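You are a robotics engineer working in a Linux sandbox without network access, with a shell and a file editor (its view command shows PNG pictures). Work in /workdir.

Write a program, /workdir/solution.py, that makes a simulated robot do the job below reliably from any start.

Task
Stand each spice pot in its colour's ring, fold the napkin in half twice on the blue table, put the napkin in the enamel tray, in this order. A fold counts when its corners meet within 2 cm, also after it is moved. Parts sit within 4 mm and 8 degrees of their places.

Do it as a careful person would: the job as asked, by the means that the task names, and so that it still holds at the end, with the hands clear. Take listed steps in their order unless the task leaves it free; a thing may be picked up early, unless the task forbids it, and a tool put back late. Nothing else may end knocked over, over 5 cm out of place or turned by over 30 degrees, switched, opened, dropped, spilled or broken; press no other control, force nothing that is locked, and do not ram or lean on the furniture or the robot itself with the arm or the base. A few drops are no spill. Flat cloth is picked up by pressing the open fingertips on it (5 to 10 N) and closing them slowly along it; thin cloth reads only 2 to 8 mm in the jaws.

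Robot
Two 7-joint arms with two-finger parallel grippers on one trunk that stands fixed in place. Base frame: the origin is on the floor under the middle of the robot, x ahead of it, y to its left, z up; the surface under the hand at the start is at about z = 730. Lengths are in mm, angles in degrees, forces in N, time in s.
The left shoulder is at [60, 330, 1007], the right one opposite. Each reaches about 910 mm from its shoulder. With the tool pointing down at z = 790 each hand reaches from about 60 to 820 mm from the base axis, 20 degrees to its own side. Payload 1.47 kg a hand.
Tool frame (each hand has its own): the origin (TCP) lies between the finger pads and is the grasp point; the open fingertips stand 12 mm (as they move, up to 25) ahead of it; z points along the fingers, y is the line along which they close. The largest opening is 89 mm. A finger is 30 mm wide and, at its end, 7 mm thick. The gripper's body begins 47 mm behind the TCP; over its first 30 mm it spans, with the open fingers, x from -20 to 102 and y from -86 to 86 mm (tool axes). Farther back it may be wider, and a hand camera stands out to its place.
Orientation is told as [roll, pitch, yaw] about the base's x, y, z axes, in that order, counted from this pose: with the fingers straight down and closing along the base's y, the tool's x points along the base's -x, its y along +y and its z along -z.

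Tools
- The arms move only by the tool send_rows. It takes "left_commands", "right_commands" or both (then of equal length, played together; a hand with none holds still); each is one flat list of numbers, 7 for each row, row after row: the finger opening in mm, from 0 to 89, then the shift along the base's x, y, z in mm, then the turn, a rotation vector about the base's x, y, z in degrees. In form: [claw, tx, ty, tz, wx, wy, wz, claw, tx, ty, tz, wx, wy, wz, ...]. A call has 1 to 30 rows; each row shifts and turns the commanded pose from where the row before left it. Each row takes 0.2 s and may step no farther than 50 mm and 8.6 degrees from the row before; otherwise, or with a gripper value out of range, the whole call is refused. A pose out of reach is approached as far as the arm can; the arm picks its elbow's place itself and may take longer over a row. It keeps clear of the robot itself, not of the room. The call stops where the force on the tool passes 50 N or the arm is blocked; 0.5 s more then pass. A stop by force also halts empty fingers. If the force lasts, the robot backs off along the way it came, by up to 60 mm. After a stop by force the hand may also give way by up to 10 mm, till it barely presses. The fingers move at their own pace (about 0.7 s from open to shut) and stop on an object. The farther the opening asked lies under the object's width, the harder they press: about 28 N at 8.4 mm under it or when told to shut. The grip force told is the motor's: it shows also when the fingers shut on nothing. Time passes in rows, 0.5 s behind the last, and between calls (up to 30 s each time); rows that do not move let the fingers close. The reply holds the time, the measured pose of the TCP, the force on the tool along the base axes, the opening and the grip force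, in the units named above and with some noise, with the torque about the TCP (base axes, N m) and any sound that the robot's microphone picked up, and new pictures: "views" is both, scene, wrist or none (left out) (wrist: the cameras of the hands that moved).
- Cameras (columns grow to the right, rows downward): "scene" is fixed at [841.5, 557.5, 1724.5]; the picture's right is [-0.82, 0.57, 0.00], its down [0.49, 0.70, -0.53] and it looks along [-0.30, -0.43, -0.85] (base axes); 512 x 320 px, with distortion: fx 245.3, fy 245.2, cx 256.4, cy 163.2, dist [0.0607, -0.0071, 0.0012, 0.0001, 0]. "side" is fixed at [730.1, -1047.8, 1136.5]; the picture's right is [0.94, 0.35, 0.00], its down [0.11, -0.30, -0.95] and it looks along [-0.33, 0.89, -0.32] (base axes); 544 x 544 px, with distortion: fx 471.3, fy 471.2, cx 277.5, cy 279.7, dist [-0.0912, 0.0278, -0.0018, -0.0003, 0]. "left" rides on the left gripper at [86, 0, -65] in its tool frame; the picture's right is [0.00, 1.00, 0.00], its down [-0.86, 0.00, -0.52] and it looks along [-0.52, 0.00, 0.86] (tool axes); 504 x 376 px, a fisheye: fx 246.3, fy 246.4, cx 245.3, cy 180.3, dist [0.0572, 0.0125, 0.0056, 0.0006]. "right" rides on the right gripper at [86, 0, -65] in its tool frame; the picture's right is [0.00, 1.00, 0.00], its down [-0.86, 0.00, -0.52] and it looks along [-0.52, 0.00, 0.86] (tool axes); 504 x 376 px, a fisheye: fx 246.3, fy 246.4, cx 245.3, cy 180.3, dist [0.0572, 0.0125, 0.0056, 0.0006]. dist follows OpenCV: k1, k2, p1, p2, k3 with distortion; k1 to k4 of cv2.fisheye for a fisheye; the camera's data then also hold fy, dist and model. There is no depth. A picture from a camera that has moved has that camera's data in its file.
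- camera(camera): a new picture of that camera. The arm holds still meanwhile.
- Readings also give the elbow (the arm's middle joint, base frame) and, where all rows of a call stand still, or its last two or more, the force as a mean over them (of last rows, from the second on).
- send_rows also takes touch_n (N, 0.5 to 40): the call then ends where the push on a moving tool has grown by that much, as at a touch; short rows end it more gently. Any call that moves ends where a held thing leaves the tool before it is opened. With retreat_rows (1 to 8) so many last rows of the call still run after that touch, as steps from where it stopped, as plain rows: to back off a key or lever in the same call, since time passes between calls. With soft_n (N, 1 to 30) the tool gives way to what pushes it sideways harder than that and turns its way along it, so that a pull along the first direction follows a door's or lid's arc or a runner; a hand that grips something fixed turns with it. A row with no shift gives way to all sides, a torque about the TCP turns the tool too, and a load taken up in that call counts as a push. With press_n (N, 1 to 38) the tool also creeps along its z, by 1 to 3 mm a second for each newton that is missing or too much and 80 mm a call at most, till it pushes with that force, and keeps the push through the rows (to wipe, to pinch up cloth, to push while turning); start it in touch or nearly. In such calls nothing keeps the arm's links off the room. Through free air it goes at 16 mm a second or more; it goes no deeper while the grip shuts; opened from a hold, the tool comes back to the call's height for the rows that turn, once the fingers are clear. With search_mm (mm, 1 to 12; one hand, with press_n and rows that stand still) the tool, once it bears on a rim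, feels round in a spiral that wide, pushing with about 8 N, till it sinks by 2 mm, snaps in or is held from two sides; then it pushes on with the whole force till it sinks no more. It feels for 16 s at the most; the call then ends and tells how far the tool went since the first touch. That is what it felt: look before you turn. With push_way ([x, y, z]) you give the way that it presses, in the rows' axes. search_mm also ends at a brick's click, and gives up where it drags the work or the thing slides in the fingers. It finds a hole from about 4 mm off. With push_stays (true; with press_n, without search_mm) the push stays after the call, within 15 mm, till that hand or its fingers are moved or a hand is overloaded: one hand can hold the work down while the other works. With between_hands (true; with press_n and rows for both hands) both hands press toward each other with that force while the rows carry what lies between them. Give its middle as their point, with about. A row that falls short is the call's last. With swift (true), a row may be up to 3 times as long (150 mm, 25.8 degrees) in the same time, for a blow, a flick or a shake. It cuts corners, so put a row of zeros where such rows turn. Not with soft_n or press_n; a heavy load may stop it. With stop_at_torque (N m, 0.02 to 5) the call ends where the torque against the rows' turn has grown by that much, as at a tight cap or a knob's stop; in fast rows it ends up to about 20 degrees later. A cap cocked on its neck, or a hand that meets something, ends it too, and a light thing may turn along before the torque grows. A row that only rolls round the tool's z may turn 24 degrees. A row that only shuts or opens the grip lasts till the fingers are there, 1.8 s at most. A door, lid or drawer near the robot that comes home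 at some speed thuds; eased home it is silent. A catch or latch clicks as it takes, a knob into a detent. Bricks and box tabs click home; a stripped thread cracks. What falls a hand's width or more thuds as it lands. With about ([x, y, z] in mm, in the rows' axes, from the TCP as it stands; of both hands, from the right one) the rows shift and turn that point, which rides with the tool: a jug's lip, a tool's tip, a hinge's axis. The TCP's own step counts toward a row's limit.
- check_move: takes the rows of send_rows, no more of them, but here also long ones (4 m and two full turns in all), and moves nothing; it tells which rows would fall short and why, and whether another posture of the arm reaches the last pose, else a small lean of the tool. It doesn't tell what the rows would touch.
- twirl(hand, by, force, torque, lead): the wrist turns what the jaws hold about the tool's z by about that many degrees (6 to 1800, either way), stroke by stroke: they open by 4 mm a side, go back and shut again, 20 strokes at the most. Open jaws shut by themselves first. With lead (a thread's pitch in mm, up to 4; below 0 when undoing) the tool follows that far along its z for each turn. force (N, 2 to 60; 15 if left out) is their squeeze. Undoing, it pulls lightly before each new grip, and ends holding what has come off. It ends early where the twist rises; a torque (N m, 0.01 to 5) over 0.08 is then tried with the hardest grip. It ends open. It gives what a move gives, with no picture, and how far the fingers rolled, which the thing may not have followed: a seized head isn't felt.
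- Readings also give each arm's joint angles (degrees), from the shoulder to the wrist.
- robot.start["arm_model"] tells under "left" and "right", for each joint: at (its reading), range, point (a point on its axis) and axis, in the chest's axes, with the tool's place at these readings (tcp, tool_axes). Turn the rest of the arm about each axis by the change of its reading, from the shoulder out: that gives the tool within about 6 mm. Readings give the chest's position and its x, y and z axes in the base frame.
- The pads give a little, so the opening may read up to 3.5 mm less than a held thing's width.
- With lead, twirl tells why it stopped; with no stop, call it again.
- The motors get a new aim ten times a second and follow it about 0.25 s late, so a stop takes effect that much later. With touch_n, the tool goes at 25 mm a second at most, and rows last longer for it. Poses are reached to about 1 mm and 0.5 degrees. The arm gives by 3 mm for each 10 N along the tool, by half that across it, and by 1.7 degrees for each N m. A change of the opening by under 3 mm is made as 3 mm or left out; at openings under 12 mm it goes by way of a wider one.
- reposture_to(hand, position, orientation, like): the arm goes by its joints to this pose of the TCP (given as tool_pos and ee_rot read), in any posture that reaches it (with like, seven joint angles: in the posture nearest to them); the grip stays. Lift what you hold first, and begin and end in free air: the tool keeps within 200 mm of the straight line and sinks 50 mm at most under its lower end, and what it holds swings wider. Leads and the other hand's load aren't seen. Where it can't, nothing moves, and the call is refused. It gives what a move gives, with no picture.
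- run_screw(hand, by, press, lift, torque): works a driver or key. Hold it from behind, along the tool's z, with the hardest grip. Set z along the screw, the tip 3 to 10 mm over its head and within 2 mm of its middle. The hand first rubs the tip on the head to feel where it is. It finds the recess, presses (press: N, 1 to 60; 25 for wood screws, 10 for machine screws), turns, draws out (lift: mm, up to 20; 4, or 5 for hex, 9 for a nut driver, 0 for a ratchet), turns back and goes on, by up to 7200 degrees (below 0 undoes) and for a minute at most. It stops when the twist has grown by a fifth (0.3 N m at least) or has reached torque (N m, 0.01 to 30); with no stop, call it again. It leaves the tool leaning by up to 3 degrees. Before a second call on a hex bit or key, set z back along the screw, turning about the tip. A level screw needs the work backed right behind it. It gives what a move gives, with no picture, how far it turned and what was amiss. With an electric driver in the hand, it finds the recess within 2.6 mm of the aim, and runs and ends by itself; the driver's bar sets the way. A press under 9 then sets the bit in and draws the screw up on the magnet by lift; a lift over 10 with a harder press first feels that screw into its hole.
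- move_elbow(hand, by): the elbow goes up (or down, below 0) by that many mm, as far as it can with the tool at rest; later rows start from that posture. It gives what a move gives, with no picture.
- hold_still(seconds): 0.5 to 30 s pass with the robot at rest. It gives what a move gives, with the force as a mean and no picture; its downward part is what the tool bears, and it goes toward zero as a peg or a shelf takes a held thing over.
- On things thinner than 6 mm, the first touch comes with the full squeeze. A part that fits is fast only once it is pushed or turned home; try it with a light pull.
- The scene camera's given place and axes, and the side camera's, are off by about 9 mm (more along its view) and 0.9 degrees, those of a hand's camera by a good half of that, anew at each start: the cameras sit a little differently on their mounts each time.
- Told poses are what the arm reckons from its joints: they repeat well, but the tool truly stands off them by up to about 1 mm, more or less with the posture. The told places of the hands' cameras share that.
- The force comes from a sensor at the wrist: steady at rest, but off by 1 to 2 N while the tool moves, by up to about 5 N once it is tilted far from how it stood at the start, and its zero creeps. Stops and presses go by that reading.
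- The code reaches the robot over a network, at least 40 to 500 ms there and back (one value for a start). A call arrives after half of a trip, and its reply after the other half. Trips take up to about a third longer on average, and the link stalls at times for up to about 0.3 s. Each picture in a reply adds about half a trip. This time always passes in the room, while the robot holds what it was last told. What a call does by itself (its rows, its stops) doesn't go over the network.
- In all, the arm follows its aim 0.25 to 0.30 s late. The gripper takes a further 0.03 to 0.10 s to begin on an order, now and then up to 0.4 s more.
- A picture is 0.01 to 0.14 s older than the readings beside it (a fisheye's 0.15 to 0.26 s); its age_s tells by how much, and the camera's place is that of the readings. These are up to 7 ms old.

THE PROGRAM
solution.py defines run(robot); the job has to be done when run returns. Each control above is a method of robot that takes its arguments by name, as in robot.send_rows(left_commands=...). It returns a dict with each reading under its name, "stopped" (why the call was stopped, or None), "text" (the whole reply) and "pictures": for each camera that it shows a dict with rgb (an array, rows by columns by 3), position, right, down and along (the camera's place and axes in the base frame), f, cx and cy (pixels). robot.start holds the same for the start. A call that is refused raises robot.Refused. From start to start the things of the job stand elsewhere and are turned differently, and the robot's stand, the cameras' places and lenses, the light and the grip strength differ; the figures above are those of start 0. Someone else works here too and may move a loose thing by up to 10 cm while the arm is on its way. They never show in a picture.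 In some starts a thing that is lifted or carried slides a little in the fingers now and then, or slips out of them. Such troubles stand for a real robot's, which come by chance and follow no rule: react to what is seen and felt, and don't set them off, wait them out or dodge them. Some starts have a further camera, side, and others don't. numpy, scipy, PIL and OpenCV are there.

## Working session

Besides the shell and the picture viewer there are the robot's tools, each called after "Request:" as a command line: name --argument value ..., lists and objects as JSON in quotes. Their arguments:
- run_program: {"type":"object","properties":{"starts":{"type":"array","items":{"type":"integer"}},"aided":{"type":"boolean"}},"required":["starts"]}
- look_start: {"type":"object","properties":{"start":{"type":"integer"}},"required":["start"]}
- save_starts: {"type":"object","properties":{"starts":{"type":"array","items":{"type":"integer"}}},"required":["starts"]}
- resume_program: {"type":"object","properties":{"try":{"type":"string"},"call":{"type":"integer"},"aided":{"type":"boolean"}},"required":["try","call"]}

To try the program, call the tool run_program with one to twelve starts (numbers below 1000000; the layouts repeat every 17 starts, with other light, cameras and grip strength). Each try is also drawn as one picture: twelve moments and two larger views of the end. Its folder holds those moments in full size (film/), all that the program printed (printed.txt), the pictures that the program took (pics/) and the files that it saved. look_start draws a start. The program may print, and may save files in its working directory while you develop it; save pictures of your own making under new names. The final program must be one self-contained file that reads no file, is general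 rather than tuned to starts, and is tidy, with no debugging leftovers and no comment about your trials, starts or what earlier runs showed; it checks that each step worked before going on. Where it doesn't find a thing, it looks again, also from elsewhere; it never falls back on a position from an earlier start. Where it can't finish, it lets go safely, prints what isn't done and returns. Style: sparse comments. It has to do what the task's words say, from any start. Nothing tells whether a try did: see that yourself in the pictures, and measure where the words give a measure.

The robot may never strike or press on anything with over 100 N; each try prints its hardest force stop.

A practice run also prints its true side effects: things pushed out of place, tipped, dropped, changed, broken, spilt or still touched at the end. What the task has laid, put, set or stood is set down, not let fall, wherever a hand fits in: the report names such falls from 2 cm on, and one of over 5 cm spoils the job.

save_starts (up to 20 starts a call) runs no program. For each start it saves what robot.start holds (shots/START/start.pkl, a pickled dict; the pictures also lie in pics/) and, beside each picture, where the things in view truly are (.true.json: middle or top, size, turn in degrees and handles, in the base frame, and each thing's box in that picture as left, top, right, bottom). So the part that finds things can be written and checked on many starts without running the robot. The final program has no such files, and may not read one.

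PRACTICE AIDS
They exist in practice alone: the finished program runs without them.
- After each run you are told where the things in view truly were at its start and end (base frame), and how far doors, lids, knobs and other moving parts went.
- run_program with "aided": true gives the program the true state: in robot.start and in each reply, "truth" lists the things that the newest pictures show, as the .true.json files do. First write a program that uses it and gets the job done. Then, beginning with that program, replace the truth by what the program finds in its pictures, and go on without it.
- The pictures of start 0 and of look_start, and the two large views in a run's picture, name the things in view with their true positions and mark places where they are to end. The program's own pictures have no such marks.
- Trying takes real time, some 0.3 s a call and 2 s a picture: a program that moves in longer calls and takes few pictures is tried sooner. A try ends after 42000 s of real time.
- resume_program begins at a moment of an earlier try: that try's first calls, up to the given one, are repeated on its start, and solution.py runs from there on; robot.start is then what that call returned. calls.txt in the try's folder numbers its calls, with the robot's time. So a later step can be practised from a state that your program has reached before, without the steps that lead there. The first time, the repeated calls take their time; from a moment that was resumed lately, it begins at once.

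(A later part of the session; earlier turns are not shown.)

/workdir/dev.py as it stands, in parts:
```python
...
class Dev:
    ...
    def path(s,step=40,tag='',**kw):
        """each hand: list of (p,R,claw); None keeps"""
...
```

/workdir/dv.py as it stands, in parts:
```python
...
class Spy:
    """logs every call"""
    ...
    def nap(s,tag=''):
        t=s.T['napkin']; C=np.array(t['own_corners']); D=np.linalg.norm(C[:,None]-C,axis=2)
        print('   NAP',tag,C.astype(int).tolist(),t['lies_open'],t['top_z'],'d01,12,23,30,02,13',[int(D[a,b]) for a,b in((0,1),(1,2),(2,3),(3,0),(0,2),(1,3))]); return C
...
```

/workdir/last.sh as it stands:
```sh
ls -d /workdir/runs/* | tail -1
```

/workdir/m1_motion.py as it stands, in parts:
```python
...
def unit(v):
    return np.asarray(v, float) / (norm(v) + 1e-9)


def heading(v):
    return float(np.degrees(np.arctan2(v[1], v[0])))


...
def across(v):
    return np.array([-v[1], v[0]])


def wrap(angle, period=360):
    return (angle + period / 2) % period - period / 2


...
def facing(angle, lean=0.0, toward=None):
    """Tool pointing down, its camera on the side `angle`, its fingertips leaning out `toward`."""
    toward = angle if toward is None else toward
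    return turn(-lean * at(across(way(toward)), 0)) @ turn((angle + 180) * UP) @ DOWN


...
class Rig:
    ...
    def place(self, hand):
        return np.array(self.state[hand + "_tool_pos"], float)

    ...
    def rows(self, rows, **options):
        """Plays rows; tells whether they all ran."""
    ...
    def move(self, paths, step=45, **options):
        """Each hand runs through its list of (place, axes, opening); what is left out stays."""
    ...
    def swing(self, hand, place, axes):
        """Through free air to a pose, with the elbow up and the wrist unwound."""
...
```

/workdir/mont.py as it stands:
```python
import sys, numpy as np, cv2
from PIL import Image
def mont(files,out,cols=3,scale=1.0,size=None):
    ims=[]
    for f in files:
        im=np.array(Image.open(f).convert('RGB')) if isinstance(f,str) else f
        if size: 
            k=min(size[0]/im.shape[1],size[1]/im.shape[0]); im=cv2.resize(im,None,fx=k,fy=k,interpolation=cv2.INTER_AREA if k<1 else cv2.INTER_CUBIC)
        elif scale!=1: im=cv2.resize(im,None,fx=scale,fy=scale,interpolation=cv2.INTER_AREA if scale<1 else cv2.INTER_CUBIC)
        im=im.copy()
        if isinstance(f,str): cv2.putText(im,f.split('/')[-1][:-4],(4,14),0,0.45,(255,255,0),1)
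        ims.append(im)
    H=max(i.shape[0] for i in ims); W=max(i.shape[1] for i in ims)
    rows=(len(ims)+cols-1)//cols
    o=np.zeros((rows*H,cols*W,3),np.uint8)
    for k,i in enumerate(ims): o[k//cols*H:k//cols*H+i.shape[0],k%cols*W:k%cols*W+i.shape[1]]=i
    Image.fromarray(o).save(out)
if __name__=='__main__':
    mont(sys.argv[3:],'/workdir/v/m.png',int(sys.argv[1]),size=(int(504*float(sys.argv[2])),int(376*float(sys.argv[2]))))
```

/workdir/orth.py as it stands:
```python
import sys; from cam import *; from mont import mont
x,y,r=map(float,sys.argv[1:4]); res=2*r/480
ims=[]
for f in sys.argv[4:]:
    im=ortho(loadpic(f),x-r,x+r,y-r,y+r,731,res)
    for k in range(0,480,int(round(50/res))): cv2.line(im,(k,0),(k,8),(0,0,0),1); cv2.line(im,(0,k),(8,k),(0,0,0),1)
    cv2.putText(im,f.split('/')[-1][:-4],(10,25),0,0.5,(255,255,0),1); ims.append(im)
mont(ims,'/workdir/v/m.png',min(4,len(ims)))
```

Request:
run_program --starts '[5,9]' --aided true

```text
start 5: the program ran to its end; ended at 56 s after 25 calls; force stops 0; side effects: none; picture: runs/034_start5/film.png
truly, at the start (base frame, mm): spice stand middle [548.0, -306.0, 743.0], turned -89.0 degrees; salt pot middle [447.0, -472.0, 758.0], turned 93.0 degrees; pepper pot middle [526.0, -462.0, 758.0], turned -37.0 degrees; chilli pot middle [431.0, -278.0, 758.0], turned -115.0 degrees; turmeric pot middle [618.0, -467.0, 758.0], turned 65.0 degrees; coriander pot middle [743.0, -465.0, 758.0], turned -32.0 degrees; cumin pot middle [463.0, -546.0, 758.0], turned -77.0 degrees; ginger pot middle [567.0, -519.0, 758.0], turned -179.0 degrees; cloves pot middle [350.0, -302.0, 758.0], turned 116.0 degrees; napkin middle [679.0, 411.0, 749.0], its own corners [[565.0, 458.0, 735.0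], [634.0, 261.0, 735.0], [787.0, 335.0, 735.0], [718.0, 545.0, 735.0]], 39% lying open; blue table top [640.0, 45.0, 730.0], turned -90.0 degrees; linen tray top [681.0, 411.0, 734.0], turned -64.0 degrees; folded teal t-shirt middle [778.0, -262.0, 761.0], turned -89.0 degrees; folded teal t-shirt middle [789.0, -269.0, 740.0], turned -91.0 degrees
truly, at the end (base frame, mm): spice stand middle [548.0, -306.0, 743.0], turned -89.0 degrees; salt pot middle [447.0, -472.0, 758.0], turned 93.0 degrees; pepper pot middle [526.0, -462.0, 758.0], turned -37.0 degrees; chilli pot middle [431.0, -278.0, 758.0], turned -115.0 degrees; turmeric pot middle [618.0, -467.0, 758.0], turned 65.0 degrees; coriander pot middle [743.0, -465.0, 758.0], turned -32.0 degrees; cumin pot middle [463.0, -546.0, 758.0], turned -77.0 degrees; ginger pot middle [567.0, -519.0, 758.0], turned -179.0 degrees; cloves pot middle [350.0, -302.0, 758.0], turned 116.0 degrees; napkin middle [445.0, 65.0, 736.0], its own corners [[252.0, 212.0, 736.0], [358.0, -85.0, 731.0], [590.0, -66.0, 731.0], [516.0, 160.0, 731.0]], 74% lying open; blue table top [640.0, 45.0, 730.0], turned -90.0 degrees; linen tray top [344.0, 369.0, 734.0], turned -90.0 degrees; yellow t-shirt middle [730.0, 53.0, 763.0], its own corners (two of the hem, then the upper outer ends) [[677.0, -26.0, 732.0], [657.0, 149.0, 735.0], [725.0, 120.0, 731.0], [733.0, 31.0, 731.0]], the middle of its top edge [747.0, 117.0, 732.0], 18% lying open; inner sleeve middle [470.0, -665.0, 767.0], turned 0.0 degrees; outer sleeve middle [580.0, -695.0, 764.0], turned 0.0 degrees; flame spreader middle [455.0, -760.0, 743.0], turned 0.0 degrees

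start 9: the program crashed; ended at 29 s after 12 calls; force stops 0; side effects: napkin is still touched; picture: runs/034_start9/film.png
truly, at the start (base frame, mm): spice stand middle [365.0, -83.0, 743.0], turned -75.0 degrees; salt pot middle [629.0, -449.0, 758.0], turned 20.0 degrees; pepper pot middle [495.0, -322.0, 758.0], turned -151.0 degrees; chilli pot middle [564.0, -317.0, 758.0], turned -179.0 degrees; turmeric pot middle [564.0, -450.0, 758.0], turned -147.0 degrees; coriander pot middle [709.0, -468.0, 758.0], turned 117.0 degrees; cumin pot middle [386.0, -358.0, 758.0], turned 105.0 degrees; ginger pot middle [588.0, -542.0, 758.0], turned -155.0 degrees; cloves pot middle [785.0, -541.0, 758.0], turned -26.0 degrees; napkin middle [664.0, 390.0, 749.0], its own corners [[614.0, 502.0, 735.0], [529.0, 312.0, 735.0], [691.0, 260.0, 735.0], [785.0, 460.0, 735.0]], 39% lying open; blue table top [640.0, 45.0, 730.0], turned -90.0 degrees; linen tray top [666.0, 388.0, 734.0], turned -107.0 degrees; enamel tray middle [666.0, 388.0, 742.0], turned -107.0 degrees; yellow t-shirt middle [730.0, 53.0, 763.0], its own corners (two of the hem, then the upper outer ends) [[677.0, -26.0, 732.0], [657.0, 149.0, 735.0], [725.0, 120.0, 731.0], [733.0, 31.0, 731.0]], the middle of its top edge [747.0, 117.0, 732.0], 18% lying open; folded teal t-shirt middle [778.0, -262.0, 761.0], turned -89.0 degrees; folded teal t-shirt middle [789.0, -269.0, 740.0], turned -91.0 degrees
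truly, at the end (base frame, mm): spice stand middle [365.0, -83.0, 743.0], turned -75.0 degrees; salt pot middle [629.0, -449.0, 758.0], turned 20.0 degrees; pepper pot middle [495.0, -322.0, 758.0], turned -151.0 degrees; chilli pot middle [564.0, -317.0, 758.0], turned -179.0 degrees; turmeric pot middle [564.0, -450.0, 758.0], turned -147.0 degrees; coriander pot middle [709.0, -468.0, 758.0], turned 117.0 degrees; cumin pot middle [386.0, -358.0, 758.0], turned 105.0 degrees; ginger pot middle [588.0, -542.0, 758.0], turned -155.0 degrees; cloves pot middle [785.0, -541.0, 758.0], turned -26.0 degrees; napkin middle [346.0, 374.0, 747.0], its own corners [[252.0, 484.0, 735.0], [233.0, 257.0, 735.0], [432.0, 257.0, 735.0], [455.0, 473.0, 735.0]], 45% lying open; blue table top [640.0, 45.0, 730.0], turned -90.0 degrees; linen tray top [345.0, 371.0, 734.0], turned -90.0 degrees; enamel tray middle [345.0, 371.0, 742.0], turned -90.0 degrees; yellow t-shirt middle [730.0, 53.0, 763.0], its own corners (two of the hem, then the upper outer ends) [[677.0, -26.0, 732.0], [657.0, 149.0, 735.0], [725.0, 120.0, 731.0], [733.0, 31.0, 731.0]], the middle of its top edge [747.0, 117.0, 732.0], 18% lying open
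Traceback (most recent call last):
  File "solution.py", line 5, in run
    xn,yc,w=from_tray(S,g)
            ~~~~~~~~~^^^^^
  File "/workdir/dv.py", line 114, in from_tray
    place2(g,G); pinch(g,G,c=30,z=735,look=True); held(g,G)
                                                  ~~~~^^^^^
  File "/workdir/dv.py", line 79, in held
    for h in hs: assert 0.6<g.gap(h)<9,(h,g.gap(h))
                        ^^^^^^^^^^^^^^
AssertionError: ('left', 0.0)
```

```bash
cd /workdir; for R in $(ls -d runs/* | tail -2); do echo $R; tail -n +8 $R/log.txt | cut -c1-200; done; python3 mont.py 3 1 $(for R in $(ls -d runs/* | tail -2); do ls $R/pics/*.png | tail -3; done)
```

```text
runs/034_start5
7 send  1s t17  |l [343 487 849] y180 F[0 0 0] gap24.0 g0
   NAP  [[250, 484, 735], [230, 255, 735], [429, 254, 735], [453, 472, 735]] 0.45 784.0 d01,12,23,30,02,13 [229, 199, 219, 203, 291, 311]
[[-115.  -94.]
 [ 114. -114.]
 [ 115.   85.]
 [-103.  109.]]
8 repo  3s t21  |r [406 278 860] y90 F[0 0 0] gap88.9 g0 q[ 60  56   0  50   0  74 151]
swing right True
9 repo  2s t24  |l [427 453 860] y-90 F[0 0 0] gap24.0 g0 q[-21  -6   3 143   0  43  71]
swing left True
10 send  5s t26  |l [426 453 764] y-90 F[0 0 0] gap29.9 g0 |r [405 280 764] y90 F[0 0 0] gap29.7 g0
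11 send press_n=7 6s t27  |l [428 453 761] y-90 F[-1  0  8] gap30.4 g1 |r [405 281 761] y90 F[0 0 6] gap29.9 g0
12 send press_n=7 44s t35  |l [428 454 761] y-90 F[-1  0  6] gap1.1 g28 |r [405 281 761] y90 F[0 0 7] gap8.4 g28
13 send  5s t36  |l [415 453 837] y-90 F[0 0 0] gap1.1 g28 |r [416 279 833] y90 F[0 0 0] gap2.0 g12
   NAP  [[250, 484, 735], [230, 255, 735], [435, 247, 786], [441, 467, 761]] 0.44 838.0 d01,12,23,30,02,13 [229, 211, 221, 193, 304, 300]
14 send  5s t38  |l [ 356  436 1000] y-90 F[ 0 -2 -1] gap1.1 g28 |r [356 178 999] y90 F[0 3 0] gap2.0 g11
15 send  5s t40  |l [ 270  256 1090] y-90 F[ 0 -6 -1] gap1.1 g28 |r [ 270  -12 1092] y90 F[0 6 0] gap2.0 g11
16 send  3s t41  |l [ 220  198 1080] y-90 F[ 0 -9 -1] gap1.1 g28 |r [ 221  -73 1079] y90 F[0 8 1] gap2.0 g12
   NAP  [[141, 122, 751], [165, -109, 815], [230, -62, 1068], [242, 201, 990]] 0.22 1080.0 d01,12,23,30,02,13 [240, 265, 274, 271, 377, 364]
17 send touch_n=1.5 4s t42 stopped in row 2 (right hand): the force on the tool changed |l [ 220  196 1080] y-90 F[ 0 -6 -1] gap1.1 g28 |r [ 221  -74 1080] y90 F[0 6 1] gap2.0 g11
   span 269.60452518457475
   NAP  [[169, 170, 767], [212, -84, 805], [242, -58, 1059], [246, 176, 992]] 0.16 1085.0 d01,12,23,30,02,13 [260, 257, 243, 237, 377, 322]
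18 send  11s t45  |l [561 195 760] y-90 F[ 0 -3  0] gap1.1 g28 |r [559 -70 762] y90 F[0 3 1] gap2.0 g11
   NAP  [[252, 212, 737], [357, -85, 731], [584, -58, 733], [518, 159, 730]] 0.72 782.0 d01,12,23,30,02,13 [315, 228, 226, 271, 427, 292]
19 send press_n=5 3s t46  |l [562 196 755] y-90 F[ 0 -3  0] gap1.1 g28 |r [559 -70 759] y90 F[0 3 1] gap2.0 g11
20 send press_n=5 4s t48  |l [576 198 755] y-90 F[-2  0  3] gap29.7 g0 |r [576 -71 758] y90 F[0 0 0] gap29.7 g0
21 send  2s t49  |l [576 198 825] y-90 F[0 0 0] gap29.7 g0 |r [575 -70 827] y90 F[ 0  0 -1] gap29.7 g0
   NAP  [[252, 212, 736], [358, -85, 731], [590, -66, 731], [516, 160, 731]] 0.74 765.0 d01,12,23,30,02,13 [315, 232, 237, 269, 437, 291]
22 repo  2s t52  |r [ 381 -419 1000] y90 F[0 0 0] gap29.7 g0 q[-16 -28   0 138   0  70  74]
23 send  1s t53  |l [576 198 825] y-90 F[0 0 0] gap87.6 g0
24 repo  2s t56  |l [ 580   62 1080] y-180 F[ 0  0 -1] gap87.6 g0 q[28 24  0 67  0 89 27]
   NAP  [[252, 212, 736], [358, -85, 731], [590, -66, 731], [516, 160, 731]] 0.74 765.0 d01,12,23,30,02,13 [315, 232, 237, 269, 437, 291]
runs/034_start9
7 send  1s t17  |l [343 488 849] y-180 F[0 0 0] gap24.0 g0
   NAP  [[252, 483, 735], [233, 257, 735], [426, 257, 735], [449, 475, 735]] 0.44 784.0 d01,12,23,30,02,13 [226, 193, 219, 197, 285, 306]
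[[-112.  -93.]
 [ 114. -112.]
 [ 114.   81.]
 [-104.  104.]]
8 repo  2s t20  |r [402 282 860] y90 F[0 0 0] gap88.9 g0 q[ 61  57   0  48   0  75 151]
swing right True
9 repo  2s t23  |l [425 455 860] y-90 F[0 0 0] gap24.0 g0 q[-22  -6   3 143   1  43  70]
swing left True
10 send  3s t24  |l [424 455 764] y-90 F[0 0 0] gap29.9 g0 |r [402 281 763] y90 F[0 0 0] gap29.9 g0
11 send press_n=7 5s t26  |l [426 455 760] y-90 F[-1 -1  8] gap30.4 g1 |r [402 282 760] y90 F[0 0 6] gap29.9 g0
12 send press_n=7 17s t28  |l [426 455 760] y-90 F[0 1 6] gap0.0 g23 |r [402 282 761] y90 F[0 0 7] gap7.9 g28
```

View /workdir/v/m.png

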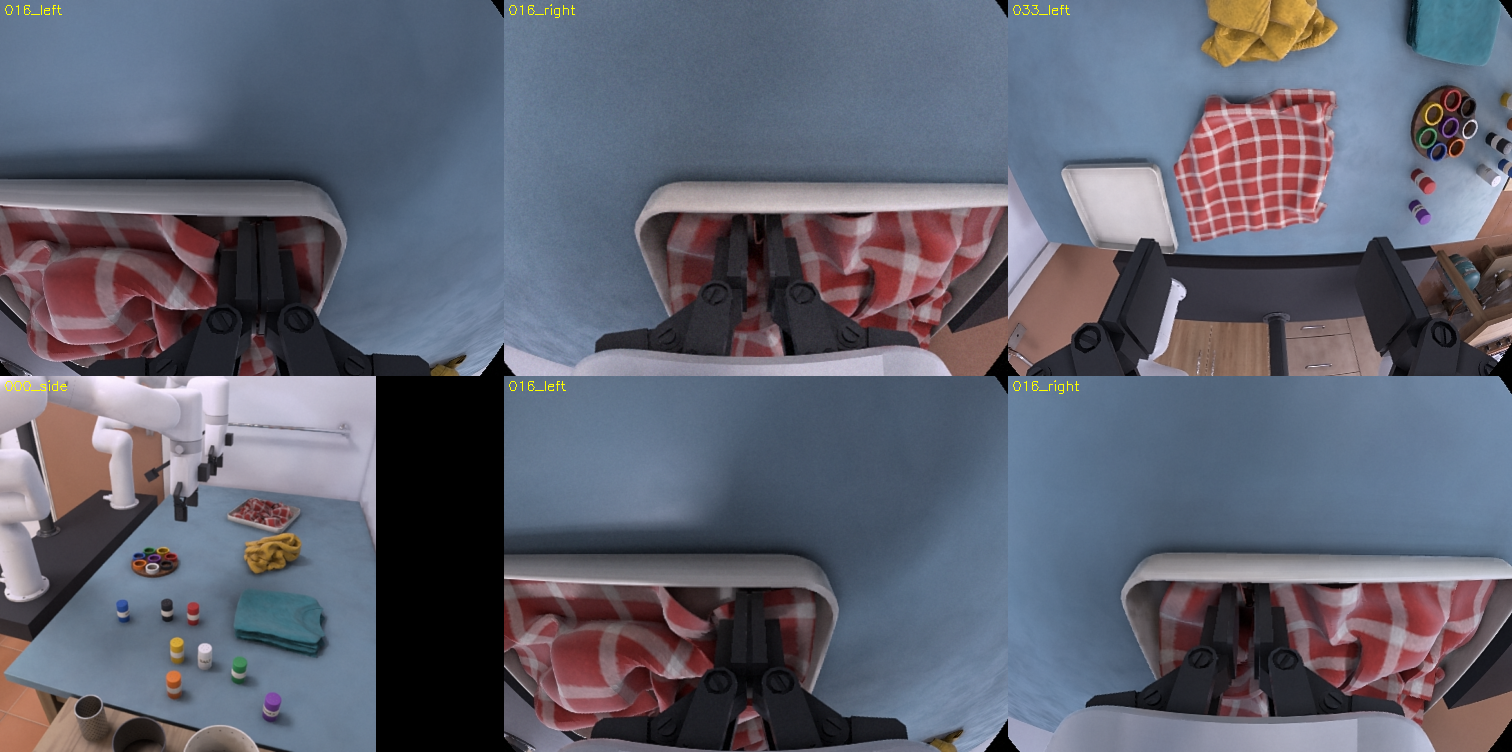

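```bash
cd /workdir; cat > solution.py <<'E'
import sys; sys.path.insert(0,'/workdir')
from dv import *
def stroke(g,h,p,d,n,f,step):
    a=heading(across(d))
    if abs(wrap(a))>100: a=wrap(a+180)
    g.move({h:[(at(p,780),facing(a),0),(at(p,759),)]})
    g.rows({h:[[0,0,0,0,0,0,0]]*3},press_n=f)
    g.rows({h:[[0,*(d*step),0,0,0,0]]*int(n/step)},press_n=f)
    g.go(h,g.place(h)+[0,0,30])
def run(robot):
    S=Spy(robot); g=Rig(S); C=S.nap()[:,:2]
    d=unit(C[1]-C[3]); g.swing('left',at(C[3],850),facing(-45))
    for f,step in((2,5),(12,5),(4,40)):
        C=S.nap()[:,:2]; p=C[3]-d*10
        stroke(g,'left',p,d,40,f,step); C1=S.nap()[:,:2]; print('   f',f,'step',step,'moved',(C1[3]-C[3])@d)
        stroke(g,'left',p+d*(40+28),-d,40,4,8); C2=S.nap()[:,:2]; print('   back',(C2[3]-C1[3])@d)
        g.go('left',at(C[3]+way(-45)*30,850),views='wrist')
E
```

```text
(no output)
```

Request:
resume_program --try "026_start5" --call 99 --aided true

```text
start 5: the program ran to its end; ended at 259 s after 28 calls; force stops 0; side effects: none; picture: runs/035_start5/film.png
truly, at the start (base frame, mm): spice stand middle [548.0, -306.0, 743.0], turned -89.0 degrees; salt pot middle [447.0, -472.0, 758.0], turned 93.0 degrees; pepper pot middle [526.0, -462.0, 758.0], turned -37.0 degrees; chilli pot middle [431.0, -278.0, 758.0], turned -115.0 degrees; turmeric pot middle [618.0, -467.0, 758.0], turned 65.0 degrees; coriander pot middle [743.0, -465.0, 758.0], turned -32.0 degrees; cumin pot middle [463.0, -546.0, 758.0], turned -77.0 degrees; ginger pot middle [567.0, -519.0, 758.0], turned -179.0 degrees; cloves pot middle [350.0, -302.0, 758.0], turned 116.0 degrees; napkin middle [679.0, 411.0, 749.0], its own corners [[565.0, 458.0, 735.0], [634.0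, 261.0, 735.0], [787.0, 335.0, 735.0], [718.0, 545.0, 735.0]], 39% lying open; blue table top [640.0, 45.0, 730.0], turned -90.0 degrees; linen tray top [681.0, 411.0, 734.0], turned -64.0 degrees; folded teal t-shirt middle [778.0, -262.0, 761.0], turned -89.0 degrees; folded teal t-shirt middle [789.0, -269.0, 740.0], turned -91.0 degrees
truly, at the end (base frame, mm): spice stand middle [548.0, -306.0, 743.0], turned -89.0 degrees; salt pot middle [447.0, -472.0, 758.0], turned 93.0 degrees; pepper pot middle [526.0, -462.0, 758.0], turned -37.0 degrees; chilli pot middle [431.0, -278.0, 758.0], turned -115.0 degrees; turmeric pot middle [618.0, -467.0, 758.0], turned 65.0 degrees; coriander pot middle [743.0, -465.0, 758.0], turned -32.0 degrees; cumin pot middle [463.0, -546.0, 758.0], turned -77.0 degrees; ginger pot middle [567.0, -519.0, 758.0], turned -179.0 degrees; cloves pot middle [350.0, -302.0, 758.0], turned 116.0 degrees; napkin middle [425.0, 70.0, 732.0], its own corners [[276.0, 265.0, 732.0], [247.0, -56.0, 731.0], [570.0, -110.0, 733.0], [524.0, 176.0, 731.0]], 91% lying open; blue table top [640.0, 45.0, 730.0], turned -90.0 degrees; linen tray top [681.0, 411.0, 734.0], turned -64.0 degrees; yellow t-shirt middle [730.0, 53.0, 763.0], its own corners (two of the hem, then the upper outer ends) [[677.0, -26.0, 732.0], [657.0, 149.0, 735.0], [725.0, 120.0, 731.0], [733.0, 31.0, 731.0]], the middle of its top edge [747.0, 117.0, 732.0], 18% lying open; enamel tray middle [681.0, 411.0, 742.0], turned -64.0 degrees; inner sleeve middle [470.0, -665.0, 767.0], turned 0.0 degrees; outer sleeve middle [580.0, -695.0, 764.0], turned 0.0 degrees
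```

```bash
cd /workdir; R=$(./last.sh); grep -v "^[0-9]* \(send\|repo\)  " $R/log.txt | cut -c1-160 ; python3 orth.py 500 140 100 $(ls $R/pics/*.png | grep -v 000_ | tail -3)
```

```text
   NAP  [[210, 206, 732], [201, -112, 731], [517, -158, 734], [514, 153, 731]] 0.96 743.0 d01,12,23,30,02,13 [318, 319, 311, 308, 476, 410]
   NAP  [[210, 206, 732], [201, -112, 731], [517, -158, 734], [514, 153, 731]] 0.96 743.0 d01,12,23,30,02,13 [318, 319, 311, 308, 476, 410]
3 send press_n=2 2s t229  |l [521 160 757] y130 F[0 0 0] gap0.0 g21
4 send press_n=2 6s t231  |l [491 134 757] y130 F[0 1 2] gap0.0 g22
   NAP  [[210, 206, 732], [201, -112, 731], [517, -158, 734], [489, 135, 731]] 0.93 753.0 d01,12,23,30,02,13 [318, 319, 294, 287, 476, 379]
   f 2 step 5 moved 30.71092675882985
7 send press_n=4 3s t234  |l [471 115 756] y130 F[-1  1  4] gap0.0 g22
8 send press_n=4 5s t236  |l [502 140 756] y130 F[-1 -1  3] gap0.0 g21
   NAP  [[238, 230, 732], [217, -91, 731], [541, -138, 733], [519, 158, 731]] 0.95 751.0 d01,12,23,30,02,13 [321, 327, 296, 290, 476, 391]
   back -37.75773726561971
   NAP  [[238, 230, 732], [217, -91, 731], [541, -138, 733], [519, 158, 731]] 0.95 751.0 d01,12,23,30,02,13 [321, 327, 296, 290, 476, 391]
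12 send press_n=12 3s t240  |l [529 163 756] y130 F[-4  1 14] gap0.0 g21
13 send press_n=12 6s t242  |l [502 138 756] y130 F[ 2  2 12] gap0.0 g21
   NAP  [[238, 230, 732], [217, -91, 731], [541, -138, 733], [491, 143, 731]] 0.91 768.0 d01,12,23,30,02,13 [321, 327, 285, 267, 476, 360]
   f 12 step 5 moved 31.06204811280138
16 send press_n=4 3s t245  |l [476 120 757] y130 F[-1  1  5] gap0.0 g21
17 send press_n=4 4s t247  |l [507 144 757] y130 F[-2 -1  5] gap0.0 g21
   NAP  [[261, 250, 732], [237, -71, 731], [561, -119, 733], [518, 167, 731]] 0.91 749.0 d01,12,23,30,02,13 [321, 327, 289, 270, 475, 368]
   back -36.11429426161404
   NAP  [[261, 250, 732], [237, -71, 731], [561, -119, 733], [518, 167, 731]] 0.91 749.0 d01,12,23,30,02,13 [321, 327, 289, 270, 475, 368]
21 send press_n=4 3s t251  |l [527 173 756] y130 F[-2  1  5] gap0.0 g21
22 send press_n=4 2s t252  |l [498 147 757] y130 F[0 0 3] gap0.0 g22
   NAP  [[261, 250, 732], [237, -71, 731], [561, -119, 733], [492, 148, 731]] 0.87 750.0 d01,12,23,30,02,13 [321, 327, 275, 252, 475, 336]
   f 4 step 40 moved 32.12028886018782
25 send press_n=4 3s t255  |l [475 129 757] y130 F[-2  0  5] gap0.0 g22
26 send press_n=4 4s t257  |l [505 154 757] y130 F[-2 -1  5] gap0.0 g21
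   NAP  [[276, 265, 732], [247, -56, 731], [570, -110, 733], [524, 176, 731]] 0.91 749.0 d01,12,23,30,02,13 [322, 327, 289, 263, 476, 361]
   back -42.51494394338684
```

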